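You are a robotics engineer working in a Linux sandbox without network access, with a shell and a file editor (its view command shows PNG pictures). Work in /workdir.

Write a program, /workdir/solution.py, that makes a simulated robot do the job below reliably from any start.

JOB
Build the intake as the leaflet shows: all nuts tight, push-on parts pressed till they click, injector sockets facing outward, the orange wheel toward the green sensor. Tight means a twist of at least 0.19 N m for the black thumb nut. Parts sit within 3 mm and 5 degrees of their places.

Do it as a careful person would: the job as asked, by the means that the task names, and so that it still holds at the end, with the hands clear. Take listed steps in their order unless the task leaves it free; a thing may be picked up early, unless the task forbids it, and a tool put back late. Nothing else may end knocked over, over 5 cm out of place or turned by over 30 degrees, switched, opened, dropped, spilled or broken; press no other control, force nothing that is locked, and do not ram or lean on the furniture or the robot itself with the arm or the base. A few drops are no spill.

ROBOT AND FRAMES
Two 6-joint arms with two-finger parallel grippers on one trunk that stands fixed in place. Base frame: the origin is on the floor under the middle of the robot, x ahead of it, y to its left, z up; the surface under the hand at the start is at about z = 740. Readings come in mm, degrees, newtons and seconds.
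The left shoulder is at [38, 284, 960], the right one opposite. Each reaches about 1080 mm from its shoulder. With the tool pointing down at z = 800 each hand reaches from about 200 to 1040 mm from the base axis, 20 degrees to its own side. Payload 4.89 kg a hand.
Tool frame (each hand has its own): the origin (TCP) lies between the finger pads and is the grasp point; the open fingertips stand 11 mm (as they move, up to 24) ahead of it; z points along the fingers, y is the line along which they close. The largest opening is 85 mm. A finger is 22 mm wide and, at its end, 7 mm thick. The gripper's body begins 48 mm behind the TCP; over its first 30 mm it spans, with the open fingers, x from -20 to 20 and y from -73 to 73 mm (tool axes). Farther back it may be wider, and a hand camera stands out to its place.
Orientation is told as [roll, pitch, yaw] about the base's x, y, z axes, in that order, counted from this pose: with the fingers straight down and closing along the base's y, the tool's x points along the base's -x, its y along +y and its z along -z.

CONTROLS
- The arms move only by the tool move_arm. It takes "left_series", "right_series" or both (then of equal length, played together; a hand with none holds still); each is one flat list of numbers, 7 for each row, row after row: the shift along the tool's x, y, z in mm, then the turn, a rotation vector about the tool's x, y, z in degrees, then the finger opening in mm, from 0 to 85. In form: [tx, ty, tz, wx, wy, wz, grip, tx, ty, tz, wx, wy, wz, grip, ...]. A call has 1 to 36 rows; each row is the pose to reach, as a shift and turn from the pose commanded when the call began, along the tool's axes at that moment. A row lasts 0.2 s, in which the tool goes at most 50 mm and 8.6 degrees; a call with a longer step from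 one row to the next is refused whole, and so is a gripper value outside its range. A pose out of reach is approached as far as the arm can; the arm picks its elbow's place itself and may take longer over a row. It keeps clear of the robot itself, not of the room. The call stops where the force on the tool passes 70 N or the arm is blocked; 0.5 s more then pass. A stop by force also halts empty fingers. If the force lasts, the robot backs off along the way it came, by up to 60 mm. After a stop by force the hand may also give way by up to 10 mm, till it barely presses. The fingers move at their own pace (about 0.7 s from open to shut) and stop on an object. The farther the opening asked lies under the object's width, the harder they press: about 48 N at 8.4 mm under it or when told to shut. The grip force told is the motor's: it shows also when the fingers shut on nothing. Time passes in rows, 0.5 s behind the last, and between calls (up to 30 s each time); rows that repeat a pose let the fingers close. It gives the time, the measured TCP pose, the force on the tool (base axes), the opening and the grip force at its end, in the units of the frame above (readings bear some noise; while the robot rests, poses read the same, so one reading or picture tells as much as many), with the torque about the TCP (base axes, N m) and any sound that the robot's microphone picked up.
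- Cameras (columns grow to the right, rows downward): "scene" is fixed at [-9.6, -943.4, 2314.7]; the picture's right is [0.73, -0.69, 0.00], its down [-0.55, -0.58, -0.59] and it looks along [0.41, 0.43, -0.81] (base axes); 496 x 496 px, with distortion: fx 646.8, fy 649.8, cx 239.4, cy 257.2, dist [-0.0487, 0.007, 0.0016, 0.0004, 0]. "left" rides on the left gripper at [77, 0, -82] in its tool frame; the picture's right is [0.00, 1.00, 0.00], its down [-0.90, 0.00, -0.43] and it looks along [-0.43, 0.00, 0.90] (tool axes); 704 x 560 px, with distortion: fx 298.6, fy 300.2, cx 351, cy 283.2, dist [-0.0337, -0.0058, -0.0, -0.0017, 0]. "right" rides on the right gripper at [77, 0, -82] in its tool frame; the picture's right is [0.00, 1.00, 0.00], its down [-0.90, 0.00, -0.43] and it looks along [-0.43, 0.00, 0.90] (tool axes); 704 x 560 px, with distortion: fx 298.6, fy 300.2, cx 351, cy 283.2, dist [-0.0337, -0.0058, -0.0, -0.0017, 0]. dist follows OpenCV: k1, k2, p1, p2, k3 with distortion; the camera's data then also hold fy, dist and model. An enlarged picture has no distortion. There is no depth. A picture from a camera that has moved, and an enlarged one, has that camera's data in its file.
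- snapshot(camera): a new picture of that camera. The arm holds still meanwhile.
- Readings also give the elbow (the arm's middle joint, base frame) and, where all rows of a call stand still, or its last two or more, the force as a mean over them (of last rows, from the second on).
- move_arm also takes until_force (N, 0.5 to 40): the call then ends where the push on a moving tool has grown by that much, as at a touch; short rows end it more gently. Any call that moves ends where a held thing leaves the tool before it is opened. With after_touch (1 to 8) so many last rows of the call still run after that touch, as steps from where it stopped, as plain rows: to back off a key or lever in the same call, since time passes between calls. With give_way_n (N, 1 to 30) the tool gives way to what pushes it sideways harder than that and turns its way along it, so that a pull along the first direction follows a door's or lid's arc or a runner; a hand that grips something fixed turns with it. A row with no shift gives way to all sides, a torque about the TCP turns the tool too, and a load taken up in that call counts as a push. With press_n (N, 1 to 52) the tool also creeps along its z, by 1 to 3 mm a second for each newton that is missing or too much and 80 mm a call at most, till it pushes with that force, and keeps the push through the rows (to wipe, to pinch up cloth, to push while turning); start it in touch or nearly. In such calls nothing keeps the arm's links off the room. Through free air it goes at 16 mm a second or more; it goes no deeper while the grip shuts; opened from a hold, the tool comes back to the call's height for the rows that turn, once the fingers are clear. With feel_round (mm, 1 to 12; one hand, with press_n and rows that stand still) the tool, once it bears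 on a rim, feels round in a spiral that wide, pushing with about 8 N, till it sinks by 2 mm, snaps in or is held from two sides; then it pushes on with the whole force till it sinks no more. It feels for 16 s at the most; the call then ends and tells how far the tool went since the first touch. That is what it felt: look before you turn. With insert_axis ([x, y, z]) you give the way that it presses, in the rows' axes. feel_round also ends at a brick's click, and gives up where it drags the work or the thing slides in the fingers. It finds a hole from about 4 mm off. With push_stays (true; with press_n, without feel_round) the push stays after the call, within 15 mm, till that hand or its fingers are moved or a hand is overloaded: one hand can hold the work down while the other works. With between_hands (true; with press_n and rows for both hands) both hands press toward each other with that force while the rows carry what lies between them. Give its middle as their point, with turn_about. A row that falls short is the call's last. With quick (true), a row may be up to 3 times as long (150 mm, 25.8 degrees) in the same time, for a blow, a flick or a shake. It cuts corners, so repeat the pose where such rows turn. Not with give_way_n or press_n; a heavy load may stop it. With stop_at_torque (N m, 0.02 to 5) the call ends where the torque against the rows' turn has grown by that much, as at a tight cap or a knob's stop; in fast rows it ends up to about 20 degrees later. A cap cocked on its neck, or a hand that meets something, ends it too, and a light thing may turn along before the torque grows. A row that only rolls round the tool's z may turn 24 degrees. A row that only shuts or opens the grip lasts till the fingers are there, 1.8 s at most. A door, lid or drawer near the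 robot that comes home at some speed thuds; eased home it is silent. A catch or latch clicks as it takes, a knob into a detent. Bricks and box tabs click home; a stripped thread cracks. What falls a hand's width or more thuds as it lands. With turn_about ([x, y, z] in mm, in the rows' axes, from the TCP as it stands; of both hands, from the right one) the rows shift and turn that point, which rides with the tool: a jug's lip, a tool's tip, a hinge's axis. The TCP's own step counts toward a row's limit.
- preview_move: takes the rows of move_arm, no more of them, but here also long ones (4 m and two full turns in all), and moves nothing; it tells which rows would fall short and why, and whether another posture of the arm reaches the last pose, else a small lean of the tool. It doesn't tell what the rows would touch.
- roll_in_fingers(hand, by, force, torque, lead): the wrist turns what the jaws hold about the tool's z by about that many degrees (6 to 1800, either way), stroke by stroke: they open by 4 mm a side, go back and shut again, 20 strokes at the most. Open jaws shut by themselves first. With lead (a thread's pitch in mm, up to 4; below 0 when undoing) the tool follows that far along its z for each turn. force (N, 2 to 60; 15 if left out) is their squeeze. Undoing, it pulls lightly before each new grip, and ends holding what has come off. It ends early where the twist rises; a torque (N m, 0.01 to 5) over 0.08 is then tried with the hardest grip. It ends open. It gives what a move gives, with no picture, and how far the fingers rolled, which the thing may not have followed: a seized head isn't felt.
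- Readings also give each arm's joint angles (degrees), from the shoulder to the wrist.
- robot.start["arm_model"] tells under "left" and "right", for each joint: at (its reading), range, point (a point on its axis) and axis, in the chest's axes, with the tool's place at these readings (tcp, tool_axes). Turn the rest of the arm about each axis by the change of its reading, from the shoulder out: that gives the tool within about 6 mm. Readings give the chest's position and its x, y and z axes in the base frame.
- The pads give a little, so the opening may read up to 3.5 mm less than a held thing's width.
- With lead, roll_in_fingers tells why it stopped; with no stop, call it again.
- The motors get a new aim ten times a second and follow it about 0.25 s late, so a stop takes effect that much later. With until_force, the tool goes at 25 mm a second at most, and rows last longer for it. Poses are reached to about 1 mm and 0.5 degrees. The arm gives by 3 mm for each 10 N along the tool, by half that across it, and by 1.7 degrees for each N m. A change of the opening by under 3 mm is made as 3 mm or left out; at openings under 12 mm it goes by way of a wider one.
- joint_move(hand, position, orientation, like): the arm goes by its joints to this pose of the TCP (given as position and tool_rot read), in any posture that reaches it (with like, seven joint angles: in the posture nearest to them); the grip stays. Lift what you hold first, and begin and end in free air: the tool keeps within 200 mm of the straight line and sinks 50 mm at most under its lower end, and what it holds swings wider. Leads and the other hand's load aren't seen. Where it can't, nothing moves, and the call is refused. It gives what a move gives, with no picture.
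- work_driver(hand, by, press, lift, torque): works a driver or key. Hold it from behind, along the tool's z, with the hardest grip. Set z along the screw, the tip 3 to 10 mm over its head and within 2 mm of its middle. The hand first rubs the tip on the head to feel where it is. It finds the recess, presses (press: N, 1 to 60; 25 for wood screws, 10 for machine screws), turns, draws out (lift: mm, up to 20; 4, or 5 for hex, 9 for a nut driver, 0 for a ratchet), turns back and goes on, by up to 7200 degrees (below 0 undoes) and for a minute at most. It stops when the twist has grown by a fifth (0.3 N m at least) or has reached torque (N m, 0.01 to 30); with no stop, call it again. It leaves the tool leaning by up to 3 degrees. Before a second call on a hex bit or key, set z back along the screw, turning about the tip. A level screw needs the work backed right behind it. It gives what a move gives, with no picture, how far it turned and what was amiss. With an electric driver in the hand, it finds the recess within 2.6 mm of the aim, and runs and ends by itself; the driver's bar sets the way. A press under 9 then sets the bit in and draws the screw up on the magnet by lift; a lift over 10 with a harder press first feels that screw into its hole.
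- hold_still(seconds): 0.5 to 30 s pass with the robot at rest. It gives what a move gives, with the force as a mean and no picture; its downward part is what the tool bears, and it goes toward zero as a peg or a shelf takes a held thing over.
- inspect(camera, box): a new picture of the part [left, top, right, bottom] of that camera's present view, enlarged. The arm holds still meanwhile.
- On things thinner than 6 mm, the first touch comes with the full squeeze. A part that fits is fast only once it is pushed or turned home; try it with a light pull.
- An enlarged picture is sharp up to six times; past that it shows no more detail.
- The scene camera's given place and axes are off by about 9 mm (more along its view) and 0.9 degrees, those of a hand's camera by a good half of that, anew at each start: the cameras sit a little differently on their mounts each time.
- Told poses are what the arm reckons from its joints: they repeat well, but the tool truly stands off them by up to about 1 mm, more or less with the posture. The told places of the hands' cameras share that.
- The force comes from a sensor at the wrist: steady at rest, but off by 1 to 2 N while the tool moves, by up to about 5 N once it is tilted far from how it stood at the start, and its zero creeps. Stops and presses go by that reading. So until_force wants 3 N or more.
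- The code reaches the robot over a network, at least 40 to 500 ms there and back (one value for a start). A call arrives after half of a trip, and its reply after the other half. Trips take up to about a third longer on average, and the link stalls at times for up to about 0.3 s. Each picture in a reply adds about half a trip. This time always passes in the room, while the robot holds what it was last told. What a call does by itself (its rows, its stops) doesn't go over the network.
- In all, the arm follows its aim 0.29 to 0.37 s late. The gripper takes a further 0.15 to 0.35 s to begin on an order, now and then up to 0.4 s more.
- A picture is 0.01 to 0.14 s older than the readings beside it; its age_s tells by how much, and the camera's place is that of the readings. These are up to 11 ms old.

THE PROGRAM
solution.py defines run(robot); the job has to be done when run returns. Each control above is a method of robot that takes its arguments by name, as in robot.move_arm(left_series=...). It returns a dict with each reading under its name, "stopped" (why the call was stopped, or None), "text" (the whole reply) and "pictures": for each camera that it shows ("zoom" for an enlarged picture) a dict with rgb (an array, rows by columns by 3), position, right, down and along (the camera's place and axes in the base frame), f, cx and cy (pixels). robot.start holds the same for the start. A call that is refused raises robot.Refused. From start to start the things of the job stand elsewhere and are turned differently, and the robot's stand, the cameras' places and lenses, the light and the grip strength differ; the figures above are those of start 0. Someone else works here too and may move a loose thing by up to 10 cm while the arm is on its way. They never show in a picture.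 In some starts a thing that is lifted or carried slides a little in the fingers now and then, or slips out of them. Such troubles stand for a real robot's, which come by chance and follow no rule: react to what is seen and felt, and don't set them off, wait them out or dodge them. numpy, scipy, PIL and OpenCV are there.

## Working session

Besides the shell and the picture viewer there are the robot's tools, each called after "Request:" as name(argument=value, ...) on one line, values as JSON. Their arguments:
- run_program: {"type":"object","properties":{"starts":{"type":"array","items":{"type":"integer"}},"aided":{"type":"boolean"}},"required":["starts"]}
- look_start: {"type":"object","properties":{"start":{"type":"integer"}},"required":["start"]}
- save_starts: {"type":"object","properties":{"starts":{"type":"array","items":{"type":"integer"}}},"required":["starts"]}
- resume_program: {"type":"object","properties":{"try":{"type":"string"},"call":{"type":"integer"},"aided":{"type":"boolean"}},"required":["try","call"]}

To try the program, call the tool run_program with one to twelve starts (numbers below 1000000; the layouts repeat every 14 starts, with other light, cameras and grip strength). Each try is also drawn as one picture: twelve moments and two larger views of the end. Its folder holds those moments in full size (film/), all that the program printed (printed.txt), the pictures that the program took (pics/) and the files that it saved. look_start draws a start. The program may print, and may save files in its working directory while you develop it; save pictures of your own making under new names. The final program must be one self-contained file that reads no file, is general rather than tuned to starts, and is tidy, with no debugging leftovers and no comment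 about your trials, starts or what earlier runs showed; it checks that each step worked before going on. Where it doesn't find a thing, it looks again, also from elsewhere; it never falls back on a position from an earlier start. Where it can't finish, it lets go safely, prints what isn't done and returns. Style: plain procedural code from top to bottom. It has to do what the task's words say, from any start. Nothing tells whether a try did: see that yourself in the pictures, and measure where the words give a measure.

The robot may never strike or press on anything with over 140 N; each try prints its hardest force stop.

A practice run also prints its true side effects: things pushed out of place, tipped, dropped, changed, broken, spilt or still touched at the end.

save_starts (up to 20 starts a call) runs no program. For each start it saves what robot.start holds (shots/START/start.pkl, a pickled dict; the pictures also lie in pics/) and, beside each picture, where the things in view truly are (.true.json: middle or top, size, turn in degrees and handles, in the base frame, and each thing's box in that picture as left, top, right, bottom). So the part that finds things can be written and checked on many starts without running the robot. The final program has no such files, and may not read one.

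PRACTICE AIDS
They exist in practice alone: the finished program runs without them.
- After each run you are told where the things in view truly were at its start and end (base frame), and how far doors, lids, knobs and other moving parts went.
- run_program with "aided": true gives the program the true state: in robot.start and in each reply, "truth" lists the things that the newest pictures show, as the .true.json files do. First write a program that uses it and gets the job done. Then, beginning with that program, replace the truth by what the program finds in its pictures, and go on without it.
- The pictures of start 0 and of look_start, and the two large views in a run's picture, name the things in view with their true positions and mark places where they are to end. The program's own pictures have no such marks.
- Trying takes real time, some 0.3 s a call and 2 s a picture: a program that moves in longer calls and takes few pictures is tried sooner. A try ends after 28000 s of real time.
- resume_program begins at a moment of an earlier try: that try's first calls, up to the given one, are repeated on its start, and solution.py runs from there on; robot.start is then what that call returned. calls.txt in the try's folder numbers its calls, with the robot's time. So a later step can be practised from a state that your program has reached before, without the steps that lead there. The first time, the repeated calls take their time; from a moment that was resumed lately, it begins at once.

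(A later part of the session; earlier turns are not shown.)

```bash
cd /workdir && ls && wc -l src/* dev/* && cat build.sh
```

```text
build.sh
data
dev
mont.py
pics
runs
shots
solution.py
src
start0
v
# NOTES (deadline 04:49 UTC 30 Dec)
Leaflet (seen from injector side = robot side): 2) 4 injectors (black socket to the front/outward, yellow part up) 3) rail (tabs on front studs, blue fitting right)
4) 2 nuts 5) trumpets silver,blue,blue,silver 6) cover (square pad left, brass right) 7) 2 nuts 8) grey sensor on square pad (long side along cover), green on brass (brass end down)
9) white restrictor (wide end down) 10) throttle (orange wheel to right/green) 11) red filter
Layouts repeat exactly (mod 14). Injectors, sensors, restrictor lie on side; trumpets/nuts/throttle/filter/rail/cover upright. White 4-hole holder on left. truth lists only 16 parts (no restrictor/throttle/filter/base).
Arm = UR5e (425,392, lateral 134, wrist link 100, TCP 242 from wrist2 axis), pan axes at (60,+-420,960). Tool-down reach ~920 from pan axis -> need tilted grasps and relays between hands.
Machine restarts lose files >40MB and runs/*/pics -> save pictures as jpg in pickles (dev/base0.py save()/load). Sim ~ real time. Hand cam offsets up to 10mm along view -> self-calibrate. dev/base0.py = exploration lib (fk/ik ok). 
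    16 src/00_header.py
   177 src/10_geometry.py
   146 src/20_shapes.py
   137 src/30_arm.py
   266 src/40_vision.py
    66 src/45_finding.py
   302 src/50_planning.py
   193 src/55_looking.py
   220 src/60_handling.py
    99 src/70_job.py
     4 dev/Ts.pkl
    39 dev/ba.py
    15 dev/ba2.py
    75 dev/base0.py
    35 dev/cal3.py
     6 dev/data.py
    93 dev/dims.py
    19 dev/e1.py
    40 dev/e2.py
    14 dev/e3.py
    86 dev/hooks.py
    39 dev/lib.py
    24 dev/meas.py
    13 dev/mosaic.py
   164 dev/old_geometry.py
    77 dev/old_shapes.py
    50 dev/p0.py
    18 dev/p1.py
    19 dev/p2.py
    31 dev/p3.py
    11 dev/refcal.py
     6 dev/show.py
     5 dev/showp.py
     9 dev/t_cal.py
    14 dev/t_find.py
    24 dev/t_plan.py
  2552 total
#!/bin/bash
# usage: build.sh final | build.sh [stop_after_step] [run_folder step]
cd /workdir
python - "$@" <<'P'
import sys,glob,pickle
s='\n\n'.join(open(f).read() for f in sorted(glob.glob('src/*.py'))); a=sys.argv[1:]
if a[:1]!=['final']:
    res=(a[1],int(a[2])) if len(a)>2 else None
    s+='\n_STOP=%s; _RESUME=%r\n'%(a[0] if a else 99,res)+open('dev/hooks.py').read()
    if res: print('resume at call',pickle.load(open('runs/%s/ck%d.pkl'%res,'rb'))['n'])
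open('solution.py','w').write(s); compile(s,'s','exec'); print(s.count('\n'),'lines')
P
```

```bash
cd /workdir && ls runs/013_start0 && cut -c1-230 runs/013_start0/log.txt | head -250
```

```text
calls.txt
ck0.pkl
ck1.pkl
ck2.pkl
ck3.pkl
ck4.pkl
ck5.pkl
film
film.png
log.txt
pics
printed.txt
solution.py
views.pkl
   0    0.0  calibrate left
   1    2.3   REPLY move_arm {"left joints allow a turn about the tool's z of": [180.0, -160.0]}
   2    2.3   REPLY inspect {'2.02 times; it has an f, cx and cy of its own': ''}
   2    2.3   fit pads v [2] q0.83 [-3.8  0.3  9.2] [ 0.2 -0.  -0.1]
   3    5.6   REPLY move_arm {"left joints allow a turn about the tool's z of": [180.0, -160.0]}
   4    5.6   REPLY inspect {'1.82 times; it has an f, cx and cy of its own': ''}
   4    5.6   fit pads v [4] q0.82 [ 0.5 -0.  -0.4] [ 0.1 -0.1 -0.1]
   4    5.6  calibrate right
   5    8.2   REPLY move_arm {"right joints allow a turn about the tool's z of": [180.0, -160.0]}
   6    8.2   REPLY inspect {'2.02 times; it has an f, cx and cy of its own': ''}
   6    8.2   fit pads v [6] q0.84 [ 6.5  0.8 -4.1] [ 0.1 -0.   0. ]
   7   11.2   REPLY move_arm {"right joints allow a turn about the tool's z of": [180.0, -160.0]}
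   8   11.2   REPLY inspect {'2.14 times; it has an f, cx and cy of its own': ''}
   8   11.2   fit pads v [8] q0.86 [ 0.  -0.   0.2] [ 0.  -0.1 -0. ]
   8   11.2  survey
   9   13.9   REPLY move_arm {"right joints allow a turn about the tool's z of": [210.0, -130.0]}
  10   15.6   REPLY move_arm {"left joints allow a turn about the tool's z of": [190.0, -150.0]}
  11   15.6   REPLY snapshot {'taken': ''}
  12   18.3   REPLY move_arm {"left joints allow a turn about the tool's z of": [180.0, -160.0]}
  13   18.3   REPLY snapshot {'taken': ''}
  14   21.6   REPLY move_arm {"left joints allow a turn about the tool's z of": [160.0, -190.0]}
  15   21.6   REPLY snapshot {'taken': ''}
  16   24.5   REPLY move_arm {"left joints allow a turn about the tool's z of": [150.0, -200.0]}
  17   24.5   REPLY snapshot {'taken': ''}
  18   26.4   REPLY move_arm {"left joints allow a turn about the tool's z of": [130.0, -210.0]}
  19   30.1   REPLY move_arm {"right joints allow a turn about the tool's z of": [150.0, -190.0]}
  20   30.1   REPLY snapshot {'taken': ''}
  21   32.8   REPLY move_arm {"right joints allow a turn about the tool's z of": [160.0, -180.0]}
  22   32.8   REPLY snapshot {'taken': ''}
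  23   36.1   REPLY move_arm {"right joints allow a turn about the tool's z of": [190.0, -160.0]}
  24   36.1   REPLY snapshot {'taken': ''}
  25   39.0   REPLY move_arm {"right joints allow a turn about the tool's z of": [200.0, -150.0]}
  26   39.0   REPLY snapshot {'taken': ''}
  26   39.0   search base [24, 26] 1.36(0.78)@773,-170 0.81(0.46)@772,-105 0.75(0.52)@765,-169 0.56(0.31)@1034,-145 0.52(0.30)@1140,-168
  26   39.0   search leaflet [24, 26] 1.21(0.59)@1049,-216 1.13(0.63)@1049,-173 0.70(0.50)@1072,-199 0.57(0.37)@1131,14 0.50(0.30)@1192,-474
  26   39.0   search cover [24, 26] 1.22(0.64)@572,-168 0.82(0.39)@572,-168 0.70(0.35)@573,-173
  26   39.0   search holder [24, 26] 1.51(0.76)@768,176 1.51(0.76)@768,176 1.50(0.76)@768,176 0.61(0.33)@1213,417 0.38(0.14)@1182,-5
  26   39.0   search rail [24, 26] 1.39(0.77)@730,72 0.80(0.38)@742,42 0.30(0.25)@724,40
  27   60.3   REPLY move_arm {"right joints allow a turn about the tool's z of": [70.0, -270.0]}
  28   60.3   REPLY snapshot {'taken': ''}
  29   62.4   REPLY move_arm {"right joints allow a turn about the tool's z of": [110.0, -240.0]}
  30   62.4   REPLY snapshot {'taken': ''}
  31   64.3   REPLY move_arm {"right joints allow a turn about the tool's z of": [120.0, -230.0]}
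  32   64.3   REPLY snapshot {'taken': ''}
  32   64.3   search blue trumpet [30, 32] 1.27(0.63)@890,-216 1.26(0.62)@890,-216 1.26(0.62)@890,-216 1.19(0.67)@785,-598 1.19(0.66)@785,-598 1.17(0.65)@785,-598
  32   64.3   search filter [30, 32] 1.18(0.56)@879,-567 1.18(0.56)@879,-567 1.17(0.55)@879,-567
  32   64.3   search injector [30, 32] 0.98(0.43)@806,349 0.96(0.43)@665,-113 0.89(0.40)@626,191 0.81(0.24)@947,190 0.74(0.30)@674,-110 0.64(0.26)@617,196
  32   64.3   search green sensor [30, 32] 1.03(0.45)@736,-656 1.01(0.45)@736,-657
  32   64.3   search restrictor [30, 32] 1.37(0.78)@831,-473 1.09(0.69)@831,-473 -0.21(0.53)@975,-37 -0.27(0.37)@996,-261 -0.32(0.38)@959,-34
  32   64.3   search throttle [30, 32] 1.07(0.54)@840,-376 1.04(0.49)@843,-383 1.01(0.48)@835,-378 -0.42(0.06)@1103,-25 -0.93(-0.14)@1107,-397
  32   64.3   search silver trumpet [30, 32] 1.25(0.64)@729,-380 1.06(0.52)@592,-531 -0.30(0.31)@983,-390 -0.30(0.41)@973,-267 -0.34(0.36)@957,-29 -0.38(0.33)@969,-251
  32   64.3   search grey sensor [30, 32] 0.70(0.64)@866,-205 0.58(0.42)@859,-204 0.58(0.57)@866,-229 0.51(0.29)@858,-223 0.24(0.07)@871,-205
  32   64.3   search nut [30, 32] 1.32(0.70)@535,140 1.29(0.70)@795,252 1.29(0.70)@795,252 1.28(0.69)@722,296 1.27(0.64)@599,319 0.88(0.72)@862,-234
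  32   64.3   search grey sensor [30, 32] 0.67(0.60)@866,-205 0.46(0.43)@866,-216 0.32(0.16)@857,-231 0.32(0.14)@857,-207 0.30(0.22)@865,-224
  32   64.3  === STEP 0 injector cpu 100
  32   64.3  route_for injector[806. 349. 749.] arr
  32   64.3   -> leg[left w17 (6, 4, 0) last=True H cost4.0]
  32   64.3  route_for injector[ 665. -113.  750.] arr
  32   64.3   -> leg[right w17 (6, 4, 0) last=True H cost4.0]
  32   64.3  route_for injector[626. 191. 749.] arr
  32   64.3   -> leg[left w17 (6, 4, 0) last=True H cost3.7]
  32   64.3  route_for injector[947. 190. 749.] arr
  32   64.3   -> leg[left w17 (6, 4, 0) last=True H cost6.4]
  33   97.2  REPLY move_arm {"left joints allow a turn about the tool's z of": [130.0, -210.0]}
  33   97.2  examine injector[626. 191. 749.] (left) [643.9 189.5 767. ]l3
  34  101.6   REPLY move_arm {"right joints allow a turn about the tool's z of": [210.0, -130.0]}
  35  105.5   REPLY move_arm {"left joints allow a turn about the tool's z of": [160.0, -180.0]}
  36  105.5   REPLY snapshot {'taken': ''}
  37  105.5   REPLY inspect {'3.08 times; it has an f, cx and cy of its own': ''}
  37  105.5   find_again injector[626. 191. 749.] (dict) 18
  37  105.5    search injector [37] 1.26(0.53)@627,192 1.09(0.59)@625,192 0.98(0.61)@618,195
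  37  105.5    -> True
  37  105.5   fit injector v [37] q0.81 [ 0.5 -0.1  0. ] [ 1.7 -0.8 -0. ]
  37  105.5   fit injector v [37] q0.81 [0.1 0.  0. ] [ 1.4 -0.6  0. ]
  37  105.5  route_for injector[627. 192. 748.] arr
  37  105.5   -> leg[left w17 (6, 4, 0) last=True H cost3.7]
  38  108.2  REPLY move_arm {"left joints allow a turn about the tool's z of": [160.0, -180.0]}
  38  108.2  grasp left injector[627. 192. 748.] [645.  191.8 766.8]l2 17.00
  39  110.1   REPLY move_arm {"left joints allow a turn about the tool's z of": [160.0, -180.0]}
  40  112.4   REPLY move_arm {"left joints allow a turn about the tool's z of": [160.0, -180.0]}
  40  112.4   width 16.8 lean 2
  41  113.9  REPLY move_arm {"left joints allow a turn about the tool's z of": [160.0, -180.0]}
  41  113.9  hand_over left leg[right w17 (6, 4, 0) last=None cost2.0]
  42  115.4   REPLY move_arm {'stopped': 'stopped in row 4 (left hand): the held thing left the tool; the commanded pose is now the measured one', "left joints allow a turn about the tool's z of": [170.0, -180.0]}
  42  115.4   TROUBLE the injector slipped out
  42  115.4  forget injector[579. 147. 816.]
  43  117.7  REPLY move_arm {"left joints allow a turn about the tool's z of": [170.0, -180.0]}
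  43  117.7  === STEP 0 injector cpu 103
  43  117.7  route_for injector[806. 349. 749.] arr
  43  117.7   -> leg[left w17 (6, 4, 0) last=True H cost4.0]
  43  117.7  route_for injector[ 665. -113.  750.] arr
  43  117.7   -> leg[right w17 (6, 4, 0) last=True H cost4.0]
  43  117.7  route_for injector[947. 190. 749.] arr
  43  117.7   -> leg[left w17 (6, 4, 0) last=True H cost6.4]
  44  120.2  REPLY move_arm {"left joints allow a turn about the tool's z of": [170.0, -180.0]}
  44  120.2  examine injector[806. 349. 749.] (left) [789.1 350.7 768. ]l3
  45  122.8   REPLY move_arm {"left joints allow a turn about the tool's z of": [150.0, -200.0]}
  46  122.8   REPLY snapshot {'taken': ''}
  47  122.8   REPLY inspect {'3.37 times; it has an f, cx and cy of its own': ''}
  47  122.8   find_again injector[806. 349. 749.] (dict) 18
  47  122.8    search injector [47] 1.47(0.62)@807,349 0.69(0.40)@819,347 0.65(0.32)@814,346
  47  122.8    -> True
  47  122.8   fit injector v [47] q0.84 [-0.  0. -0.] [-0.1  0.1 -0. ]
  47  122.8   fit injector v [47] q0.84 [-0.  0. -0.] [-0.  0. -0.]
  47  122.8  route_for injector[807. 349. 748.] arr
  47  122.8   -> leg[left w17 (6, 4, 0) last=True H cost3.9]
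  48  125.5  REPLY move_arm {"left joints allow a turn about the tool's z of": [150.0, -200.0]}
  48  125.5  grasp left injector[807. 349. 748.] [789.3 350.4 767.4]l1 17.00
  49  127.4   REPLY move_arm {"left joints allow a turn about the tool's z of": [150.0, -200.0]}
  50  129.6   REPLY move_arm {"left joints allow a turn about the tool's z of": [150.0, -200.0]}
  50  129.6   width 16.8 lean 1
  51  131.1  REPLY move_arm {"left joints allow a turn about the tool's z of": [150.0, -200.0]}
  51  131.1  hand_over left leg[right w17 (6, 4, 0) last=None cost2.0]
  52  135.5   REPLY move_arm {"left joints allow a turn about the tool's z of": [170.0, -170.0]}
  52  135.5   look_at_held left
  53  135.5    REPLY inspect {'2.32 times; it has an f, cx and cy of its own': ''}
  53  135.5    fit injector v [53] q0.79 [-0.1 -0.   0.3] [-0.  -0.   0.5]
  53  135.5    fit injector v [53] q0.79 [-0.5 -0.   0.7] [ 0.  -0.3  0.5]
  54  138.3   REPLY move_arm {"right joints allow a turn about the tool's z of": [210.0, -130.0]}
  55  142.7   REPLY move_arm {"right joints allow a turn about the tool's z of": [60.0, -280.0]}
  56  144.2   REPLY move_arm {"right joints allow a turn about the tool's z of": [60.0, -280.0]}
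  57  144.2   REPLY inspect {'3.60 times; it has an f, cx and cy of its own': ''}
  57  144.2   fit injector v [57] q0.87 [0.2 0.3 0.3] [-0.4  0.1 -1.9]
  58  145.5   REPLY move_arm {"right joints allow a turn about the tool's z of": [60.0, -280.0]}
  58  145.5   grasp right injector[531. -84. 993.] [ 536.2  -96.6 1011.5]l30 17.00
  59  147.8    REPLY move_arm {"right joints allow a turn about the tool's z of": [60.0, -280.0]}
  60  150.1    REPLY move_arm {"right joints allow a turn about the tool's z of": [60.0, -280.0]}
  60  150.1    width 17.2 lean 30
  61  152.1   REPLY move_arm {"left joints allow a turn about the tool's z of": [170.0, -170.0]}
  62  154.0   REPLY move_arm {"left joints allow a turn about the tool's z of": [170.0, -170.0]}
  63  159.2   REPLY move_arm {"left joints allow a turn about the tool's z of": [130.0, -210.0]}
  63  159.2  insert right base[ 773. -170.  788.] [-78.  96.  16.]l180 6
  63  159.2   line_up right base[ 773. -170.  788.] [-78.  96.  16.]l180 True
  64  164.3    REPLY move_arm {"right joints allow a turn about the tool's z of": [170.0, -170.0]}
  64  164.3    look_at_held right
  65  164.3     REPLY inspect {'2.85 times; it has an f, cx and cy of its own': ''}
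  65  164.3     fit injector v [65] q0.78 [-0.2 -0.4  0.2] [-0.1 -0.5 -3.7]
  65  164.3     fit injector v [65] q0.78 [-0.3 -0.2  0.3] [ 0.  -0.5 -0.2]
  66  164.3    REPLY snapshot {'taken': ''}
  66  164.3    fit base v [66, 65] q0.56 [ 0.1 -0.1 -2.1] [-0.2  0.1 -0.2]
  67  166.1    REPLY move_arm {"right joints allow a turn about the tool's z of": [170.0, -180.0]}
  67  166.1    look_at_held right
  68  166.1     REPLY inspect {'2.87 times; it has an f, cx and cy of its own': ''}
  68  166.1     fit injector v [68] q0.82 [-0.1 -0.2  0.2] [ 0.   0.1 -1.4]
  68  166.1     fit injector v [68] q0.83 [-0.5 -0.2  0.7] [ 0.   0.3 -1.5]
  69  166.1    REPLY snapshot {'taken': ''}
  69  166.1    fit base v [69, 68] q0.58 [ 0.  -0.2 -2.4] [-0.2  0.2 -0.2]
  70  167.9   REPLY move_arm {"right joints allow a turn about the tool's z of": [160.0, -180.0]}
  71  169.6   REPLY move_arm {'stopped': "stopped in row 5 (right hand): the force on the tool changed by as much as was asked; the commanded pose now lies on the row's line, as far along as the tool got", "right joints allow a tu
  71  169.6   press right [730.3 -73.9 755.7]l180 [ 0.1 -0.4 -0.1] 55
  72  170.7    REPLY move_arm {"right joints allow a turn about the tool's z of": [160.0, -180.0]}
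  72  170.7      . [-0.1 -0.1  1.4] F [ 0.3 -0.1  5.5] M [-0.02, 0.23, 0.01] w 16.8
  73  171.8    REPLY move_arm {"right joints allow a turn about the tool's z of": [160.0, -180.0]}
  73  171.8      . [-0.  -0.1  1.4] F [-2.4 -1.1 11.8] M [-0.07, 0.23, 0.0] w 16.8
  74  172.8    REPLY move_arm {"right joints allow a turn about the tool's z of": [160.0, -180.0]}
  74  172.8      . [-0.  -0.1  1.3] F [-4.  -1.7 17.9] M [-0.12, 0.34, 0.01] w 16.8
  75  173.9    REPLY move_arm {"right joints allow a turn about the tool's z of": [160.0, -180.0]}
  75  173.9      . [ 0.  -0.1  1.3] F [-3.8 -1.4 23.5] M [0.0, 0.31, 0.01] w 16.8
  76  175.0    REPLY move_arm {"right joints allow a turn about the tool's z of": [160.0, -180.0]}
  76  175.0      . [ 0.  -0.   1.2] F [-4.2 -2.9 29.3] M [-0.07, 0.26, -0.01] w 16.8
  77  176.1    REPLY move_arm {"right joints allow a turn about the tool's z of": [160.0, -180.0]}
  77  176.1      . [-0.   0.   1.1] F [-3.5 -2.1 34.8] M [-0.02, 0.29, -0.01] w 16.8
  78  177.2    REPLY move_arm {"right joints allow a turn about the tool's z of": [160.0, -180.0], 'heard': 'snap'}
  78  177.2      . [-0.  -0.2 -0.1] F [-3.6 -3.3 39.5] M [0.1, 0.39, -0.06] w 16.8
  79  178.9    REPLY move_arm {"right joints allow a turn about the tool's z of": [160.0, -180.0]}
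  79  178.9      . [-0.  -0.2  0. ] F [ 0.3 -0.7  2.5] M [0.14, 0.15, -0.31] w 16.8
  79  178.9    -> -0.09
  80  180.9   REPLY move_arm {"right joints allow a turn about the tool's z of": [160.0, -180.0]}
  81  182.4   REPLY move_arm {"right joints allow a turn about the tool's z of": [160.0, -180.0]}
  81  182.4  check_seated right injector[725. -74. 782.] [730.3 -73.9 755.7]l180
  82  182.4   REPLY inspect {'3.18 times; it has an f, cx and cy of its own': ''}
  82  182.4   fit injector v [82] q0.91 [0.  0.  0.3] [-0.3 -0.2  1.1]
  82  182.4  === STEP 1 injector cpu 106
  82  182.4  route_for injector[ 665. -113.  750.] arr
  82  182.4   -> leg[left w17 (6, 4, 0) last=True H cost4.1]
  82  182.4  route_for injector[947. 190. 749.] arr
  82  182.4   -> leg[left w17 (6, 4, 0) last=True H cost6.3]
  83  184.8  REPLY move_arm {"left joints allow a turn about the tool's z of": [130.0, -210.0]}
  83  184.8  examine injector[ 665. -113.  750.] (left) [ 649.6 -125.5  766.5]l7
  84  190.0   REPLY move_arm {"right joints allow a turn about the tool's z of": [210.0, -130.0]}
  85  195.7   REPLY move_arm {"left joints allow a turn about the tool's z of": [230.0, -110.0]}
  86  197.2   REPLY move_arm {"left joints allow a turn about the tool's z of": [230.0, -110.0]}
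  87  197.2   REPLY snapshot {'taken': ''}
  88  197.2   REPLY inspect {'3.37 times; it has an f, cx and cy of its own': ''}
  88  197.2   find_again injector[ 665. -113.  750.] (dict) 18
  88  197.2    search injector [88] 1.32(0.47)@667,-112 0.76(0.47)@672,-116 0.59(0.19)@655,-117 0.38(0.34)@682,-103
  88  197.2    -> True
  88  197.2   fit injector v [88] q0.87 [-1.1 -0.5 -0. ] [-0.1  0.8 -0.1]
  88  197.2   fit injector v [88] q0.88 [ 0.1  0.  -0. ] [-0.2 -0.2 -0. ]
  88  197.2  route_for injector[ 666. -113.  750.] arr
  88  197.2   -> leg[left w17 (6, 4, 0) last=True H cost4.9]
  89  200.2  REPLY move_arm {"left joints allow a turn about the tool's z of": [230.0, -110.0]}
  89  200.2  grasp left injector[ 666. -113.  750.] [ 649.1 -126.3  768.1]l10 17.00
  90  202.1   REPLY move_arm {"left joints allow a turn about the tool's z of": [230.0, -110.0]}
  91  204.2   REPLY move_arm {"left joints allow a turn about the tool's z of": [230.0, -110.0]}
  91  204.2   width 17.2 lean 10
  92  205.6  REPLY move_arm {"left joints allow a turn about the tool's z of": [230.0, -110.0]}
  92  205.6  hand_over left leg[right w17 (6, 4, 0) last=None cost1.9]
  93  209.8   REPLY move_arm {"left joints allow a turn about the tool's z of": [170.0, -170.0]}
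  93  209.8   look_at_held left
  94  209.8    REPLY inspect {'2.39 times; it has an f, cx and cy of its own': ''}
  94  209.8    fit injector v [94] q0.82 [-0.1  0.3  0.1] [ 0.   0.1 -1.4]
  94  209.8    fit injector v [94] q0.82 [-0.3  0.3  0.3] [ 0.  -0.  -1.4]
  95  211.8   REPLY move_arm {"right joints allow a turn about the tool's z of": [210.0, -130.0]}
  96  216.8   REPLY move_arm {"right joints allow a turn about the tool's z of": [40.0, -300.0]}
  97  218.2   REPLY move_arm {"right joints allow a turn about the tool's z of": [40.0, -300.0]}
  98  218.2   REPLY inspect {'3.60 times; it has an f, cx and cy of its own': ''}
  98  218.2   fit injector v [98] q0.88 [0.2 0.1 0.4] [-0.2 -0.1  1.6]
  99  219.6   REPLY move_arm {"right joints allow a turn about the tool's z of": [40.0, -310.0]}
  99  219.6   grasp right injector[533. -84. 993.] [ 538.1  -95.5 1011.1]l29 17.00
 100  221.9    REPLY move_arm {"right joints allow a turn about the tool's z of": [40.0, -310.0]}
 101  224.2    REPLY move_arm {"right joints allow a turn about the tool's z of": [40.0, -310.0]}
 101  224.2    width 16.8 lean 29
 102  226.2   REPLY move_arm {"left joints allow a turn about the tool's z of": [170.0, -170.0]}
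 103  228.1   REPLY move_arm {"left joints allow a turn about the tool's z of": [180.0, -160.0]}
 104  233.4   REPLY move_arm {"left joints allow a turn about the tool's z of": [130.0, -210.0]}
 104  233.4  insert right base[ 773. -170.  788.] [-78.  32.  16.]l180 6
 104  233.4   line_up right base[ 773. -170.  788.] [-78.  32.  16.]l180 True
 105  238.6    REPLY move_arm {"right joints allow a turn about the tool's z of": [150.0, -190.0]}
 105  238.6    look_at_held right
 106  238.6     REPLY inspect {'2.84 times; it has an f, cx and cy of its own': ''}
 106  238.6     fit injector v [106] q0.81 [-0.3  0.1 -0.1] [0.  0.1 0.9]
 106  238.6     fit injector v [106] q0.81 [-0.4  0.1  0. ] [0.1 0.1 0.9]
 107  238.6    REPLY snapshot {'taken': ''}
 107  238.6    fit base v [107, 106] q0.58 [ 0.1 -0.1 -2.1] [-0.3  0.2 -0.1]
 108  240.4   REPLY move_arm {"right joints allow a turn about the tool's z of": [150.0, -190.0]}
 109  241.7   REPLY move_arm {'stopped': "stopped in row 4 (right hand): the force on the tool changed by as much as was asked; the commanded pose now lies on the row's line, as far along as the tool got", "right joints allow a tu
 109  241.7   press right [ 730.3 -137.9  755.7]l180 [ 0.7 -0.5  0.1] 55
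 110  242.8    REPLY move_arm {"right joints allow a turn about the tool's z of": [150.0, -190.0]}
 110  242.8      . [-0.4  0.2  5.1] F [ 0.5  0.  -0.2] M [0.02, 0.05, 0.01] w 16.8
 111  243.9    REPLY move_arm {"right joints allow a turn about the tool's z of": [150.0, -190.0]}
 111  243.9      . [-0.3  0.1  2.8] F [ 0.  -0.2 -0.9] M [0.05, -0.01, 0.0] w 16.8
 112  244.9    REPLY move_arm {"right joints allow a turn about the tool's z of": [150.0, -190.0]}
 112  244.9      . [-0.4  0.1  2. ] F [-1.7 -0.8  5. ] M [0.04, 0.01, 0.01] w 16.8
 113  246.0    REPLY move_arm {"right joints allow a turn about the tool's z of": [150.0, -190.0]}
 113  246.0      . [-0.4  0.1  1.9] F [-1.5 -2.5  9.2] M [-0.06, 0.04, 0.01] w 16.8
 114  247.1    REPLY move_arm {"right joints allow a turn about the tool's z of": [150.0, -190.0]}
 114  247.1      . [-0.3  0.1  1.7] F [-2.5 -0.6 15.7] M [0.07, 0.13, 0.01] w 16.8
 115  248.2    REPLY move_arm {"right joints allow a turn about the tool's z of": [150.0, -190.0], 'heard': 'snap'}
 115  248.2      . [-0.7 -0.3  1. ] F [-2.3 -2.7 20. ] M [0.04, 0.21, 0.0] w 16.8
 116  249.3    REPLY move_arm {"right joints allow a turn about the tool's z of": [150.0, -190.0]}
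 116  249.3      . [-0.6 -0.3  1. ] F [-2.5 -2.9 25.6] M [0.05, 0.3, 0.0] w 16.8
 117  250.4    REPLY move_arm {"right joints allow a turn about the tool's z of": [150.0, -190.0]}
 117  250.4      . [-0.6 -0.3  1. ] F [-4.  -3.3 31.7] M [0.0, 0.39, 0.01] w 16.8
 118  251.5    REPLY move_arm {"right joints allow a turn about the tool's z of": [150.0, -190.0]}
 118  251.5      . [-0.5 -0.4  1. ] F [-3.4 -1.8 37.8] M [0.01, 0.32, 0.02] w 16.8
 119  252.5    REPLY move_arm {"right joints allow a turn about the tool's z of": [150.0, -190.0]}
 119  252.5      . [-0.4 -0.4  1. ] F [-4.7 -2.2 44. ] M [0.0, 0.34, 0.01] w 16.8
 120  253.6    REPLY move_arm {"right joints allow a turn about the tool's z of": [150.0, -190.0]}
 120  253.6      . [-0.2 -0.3  0.2] F [-3.  -2.2 47.8] M [-0.01, 0.18, -0.02] w 16.8
```

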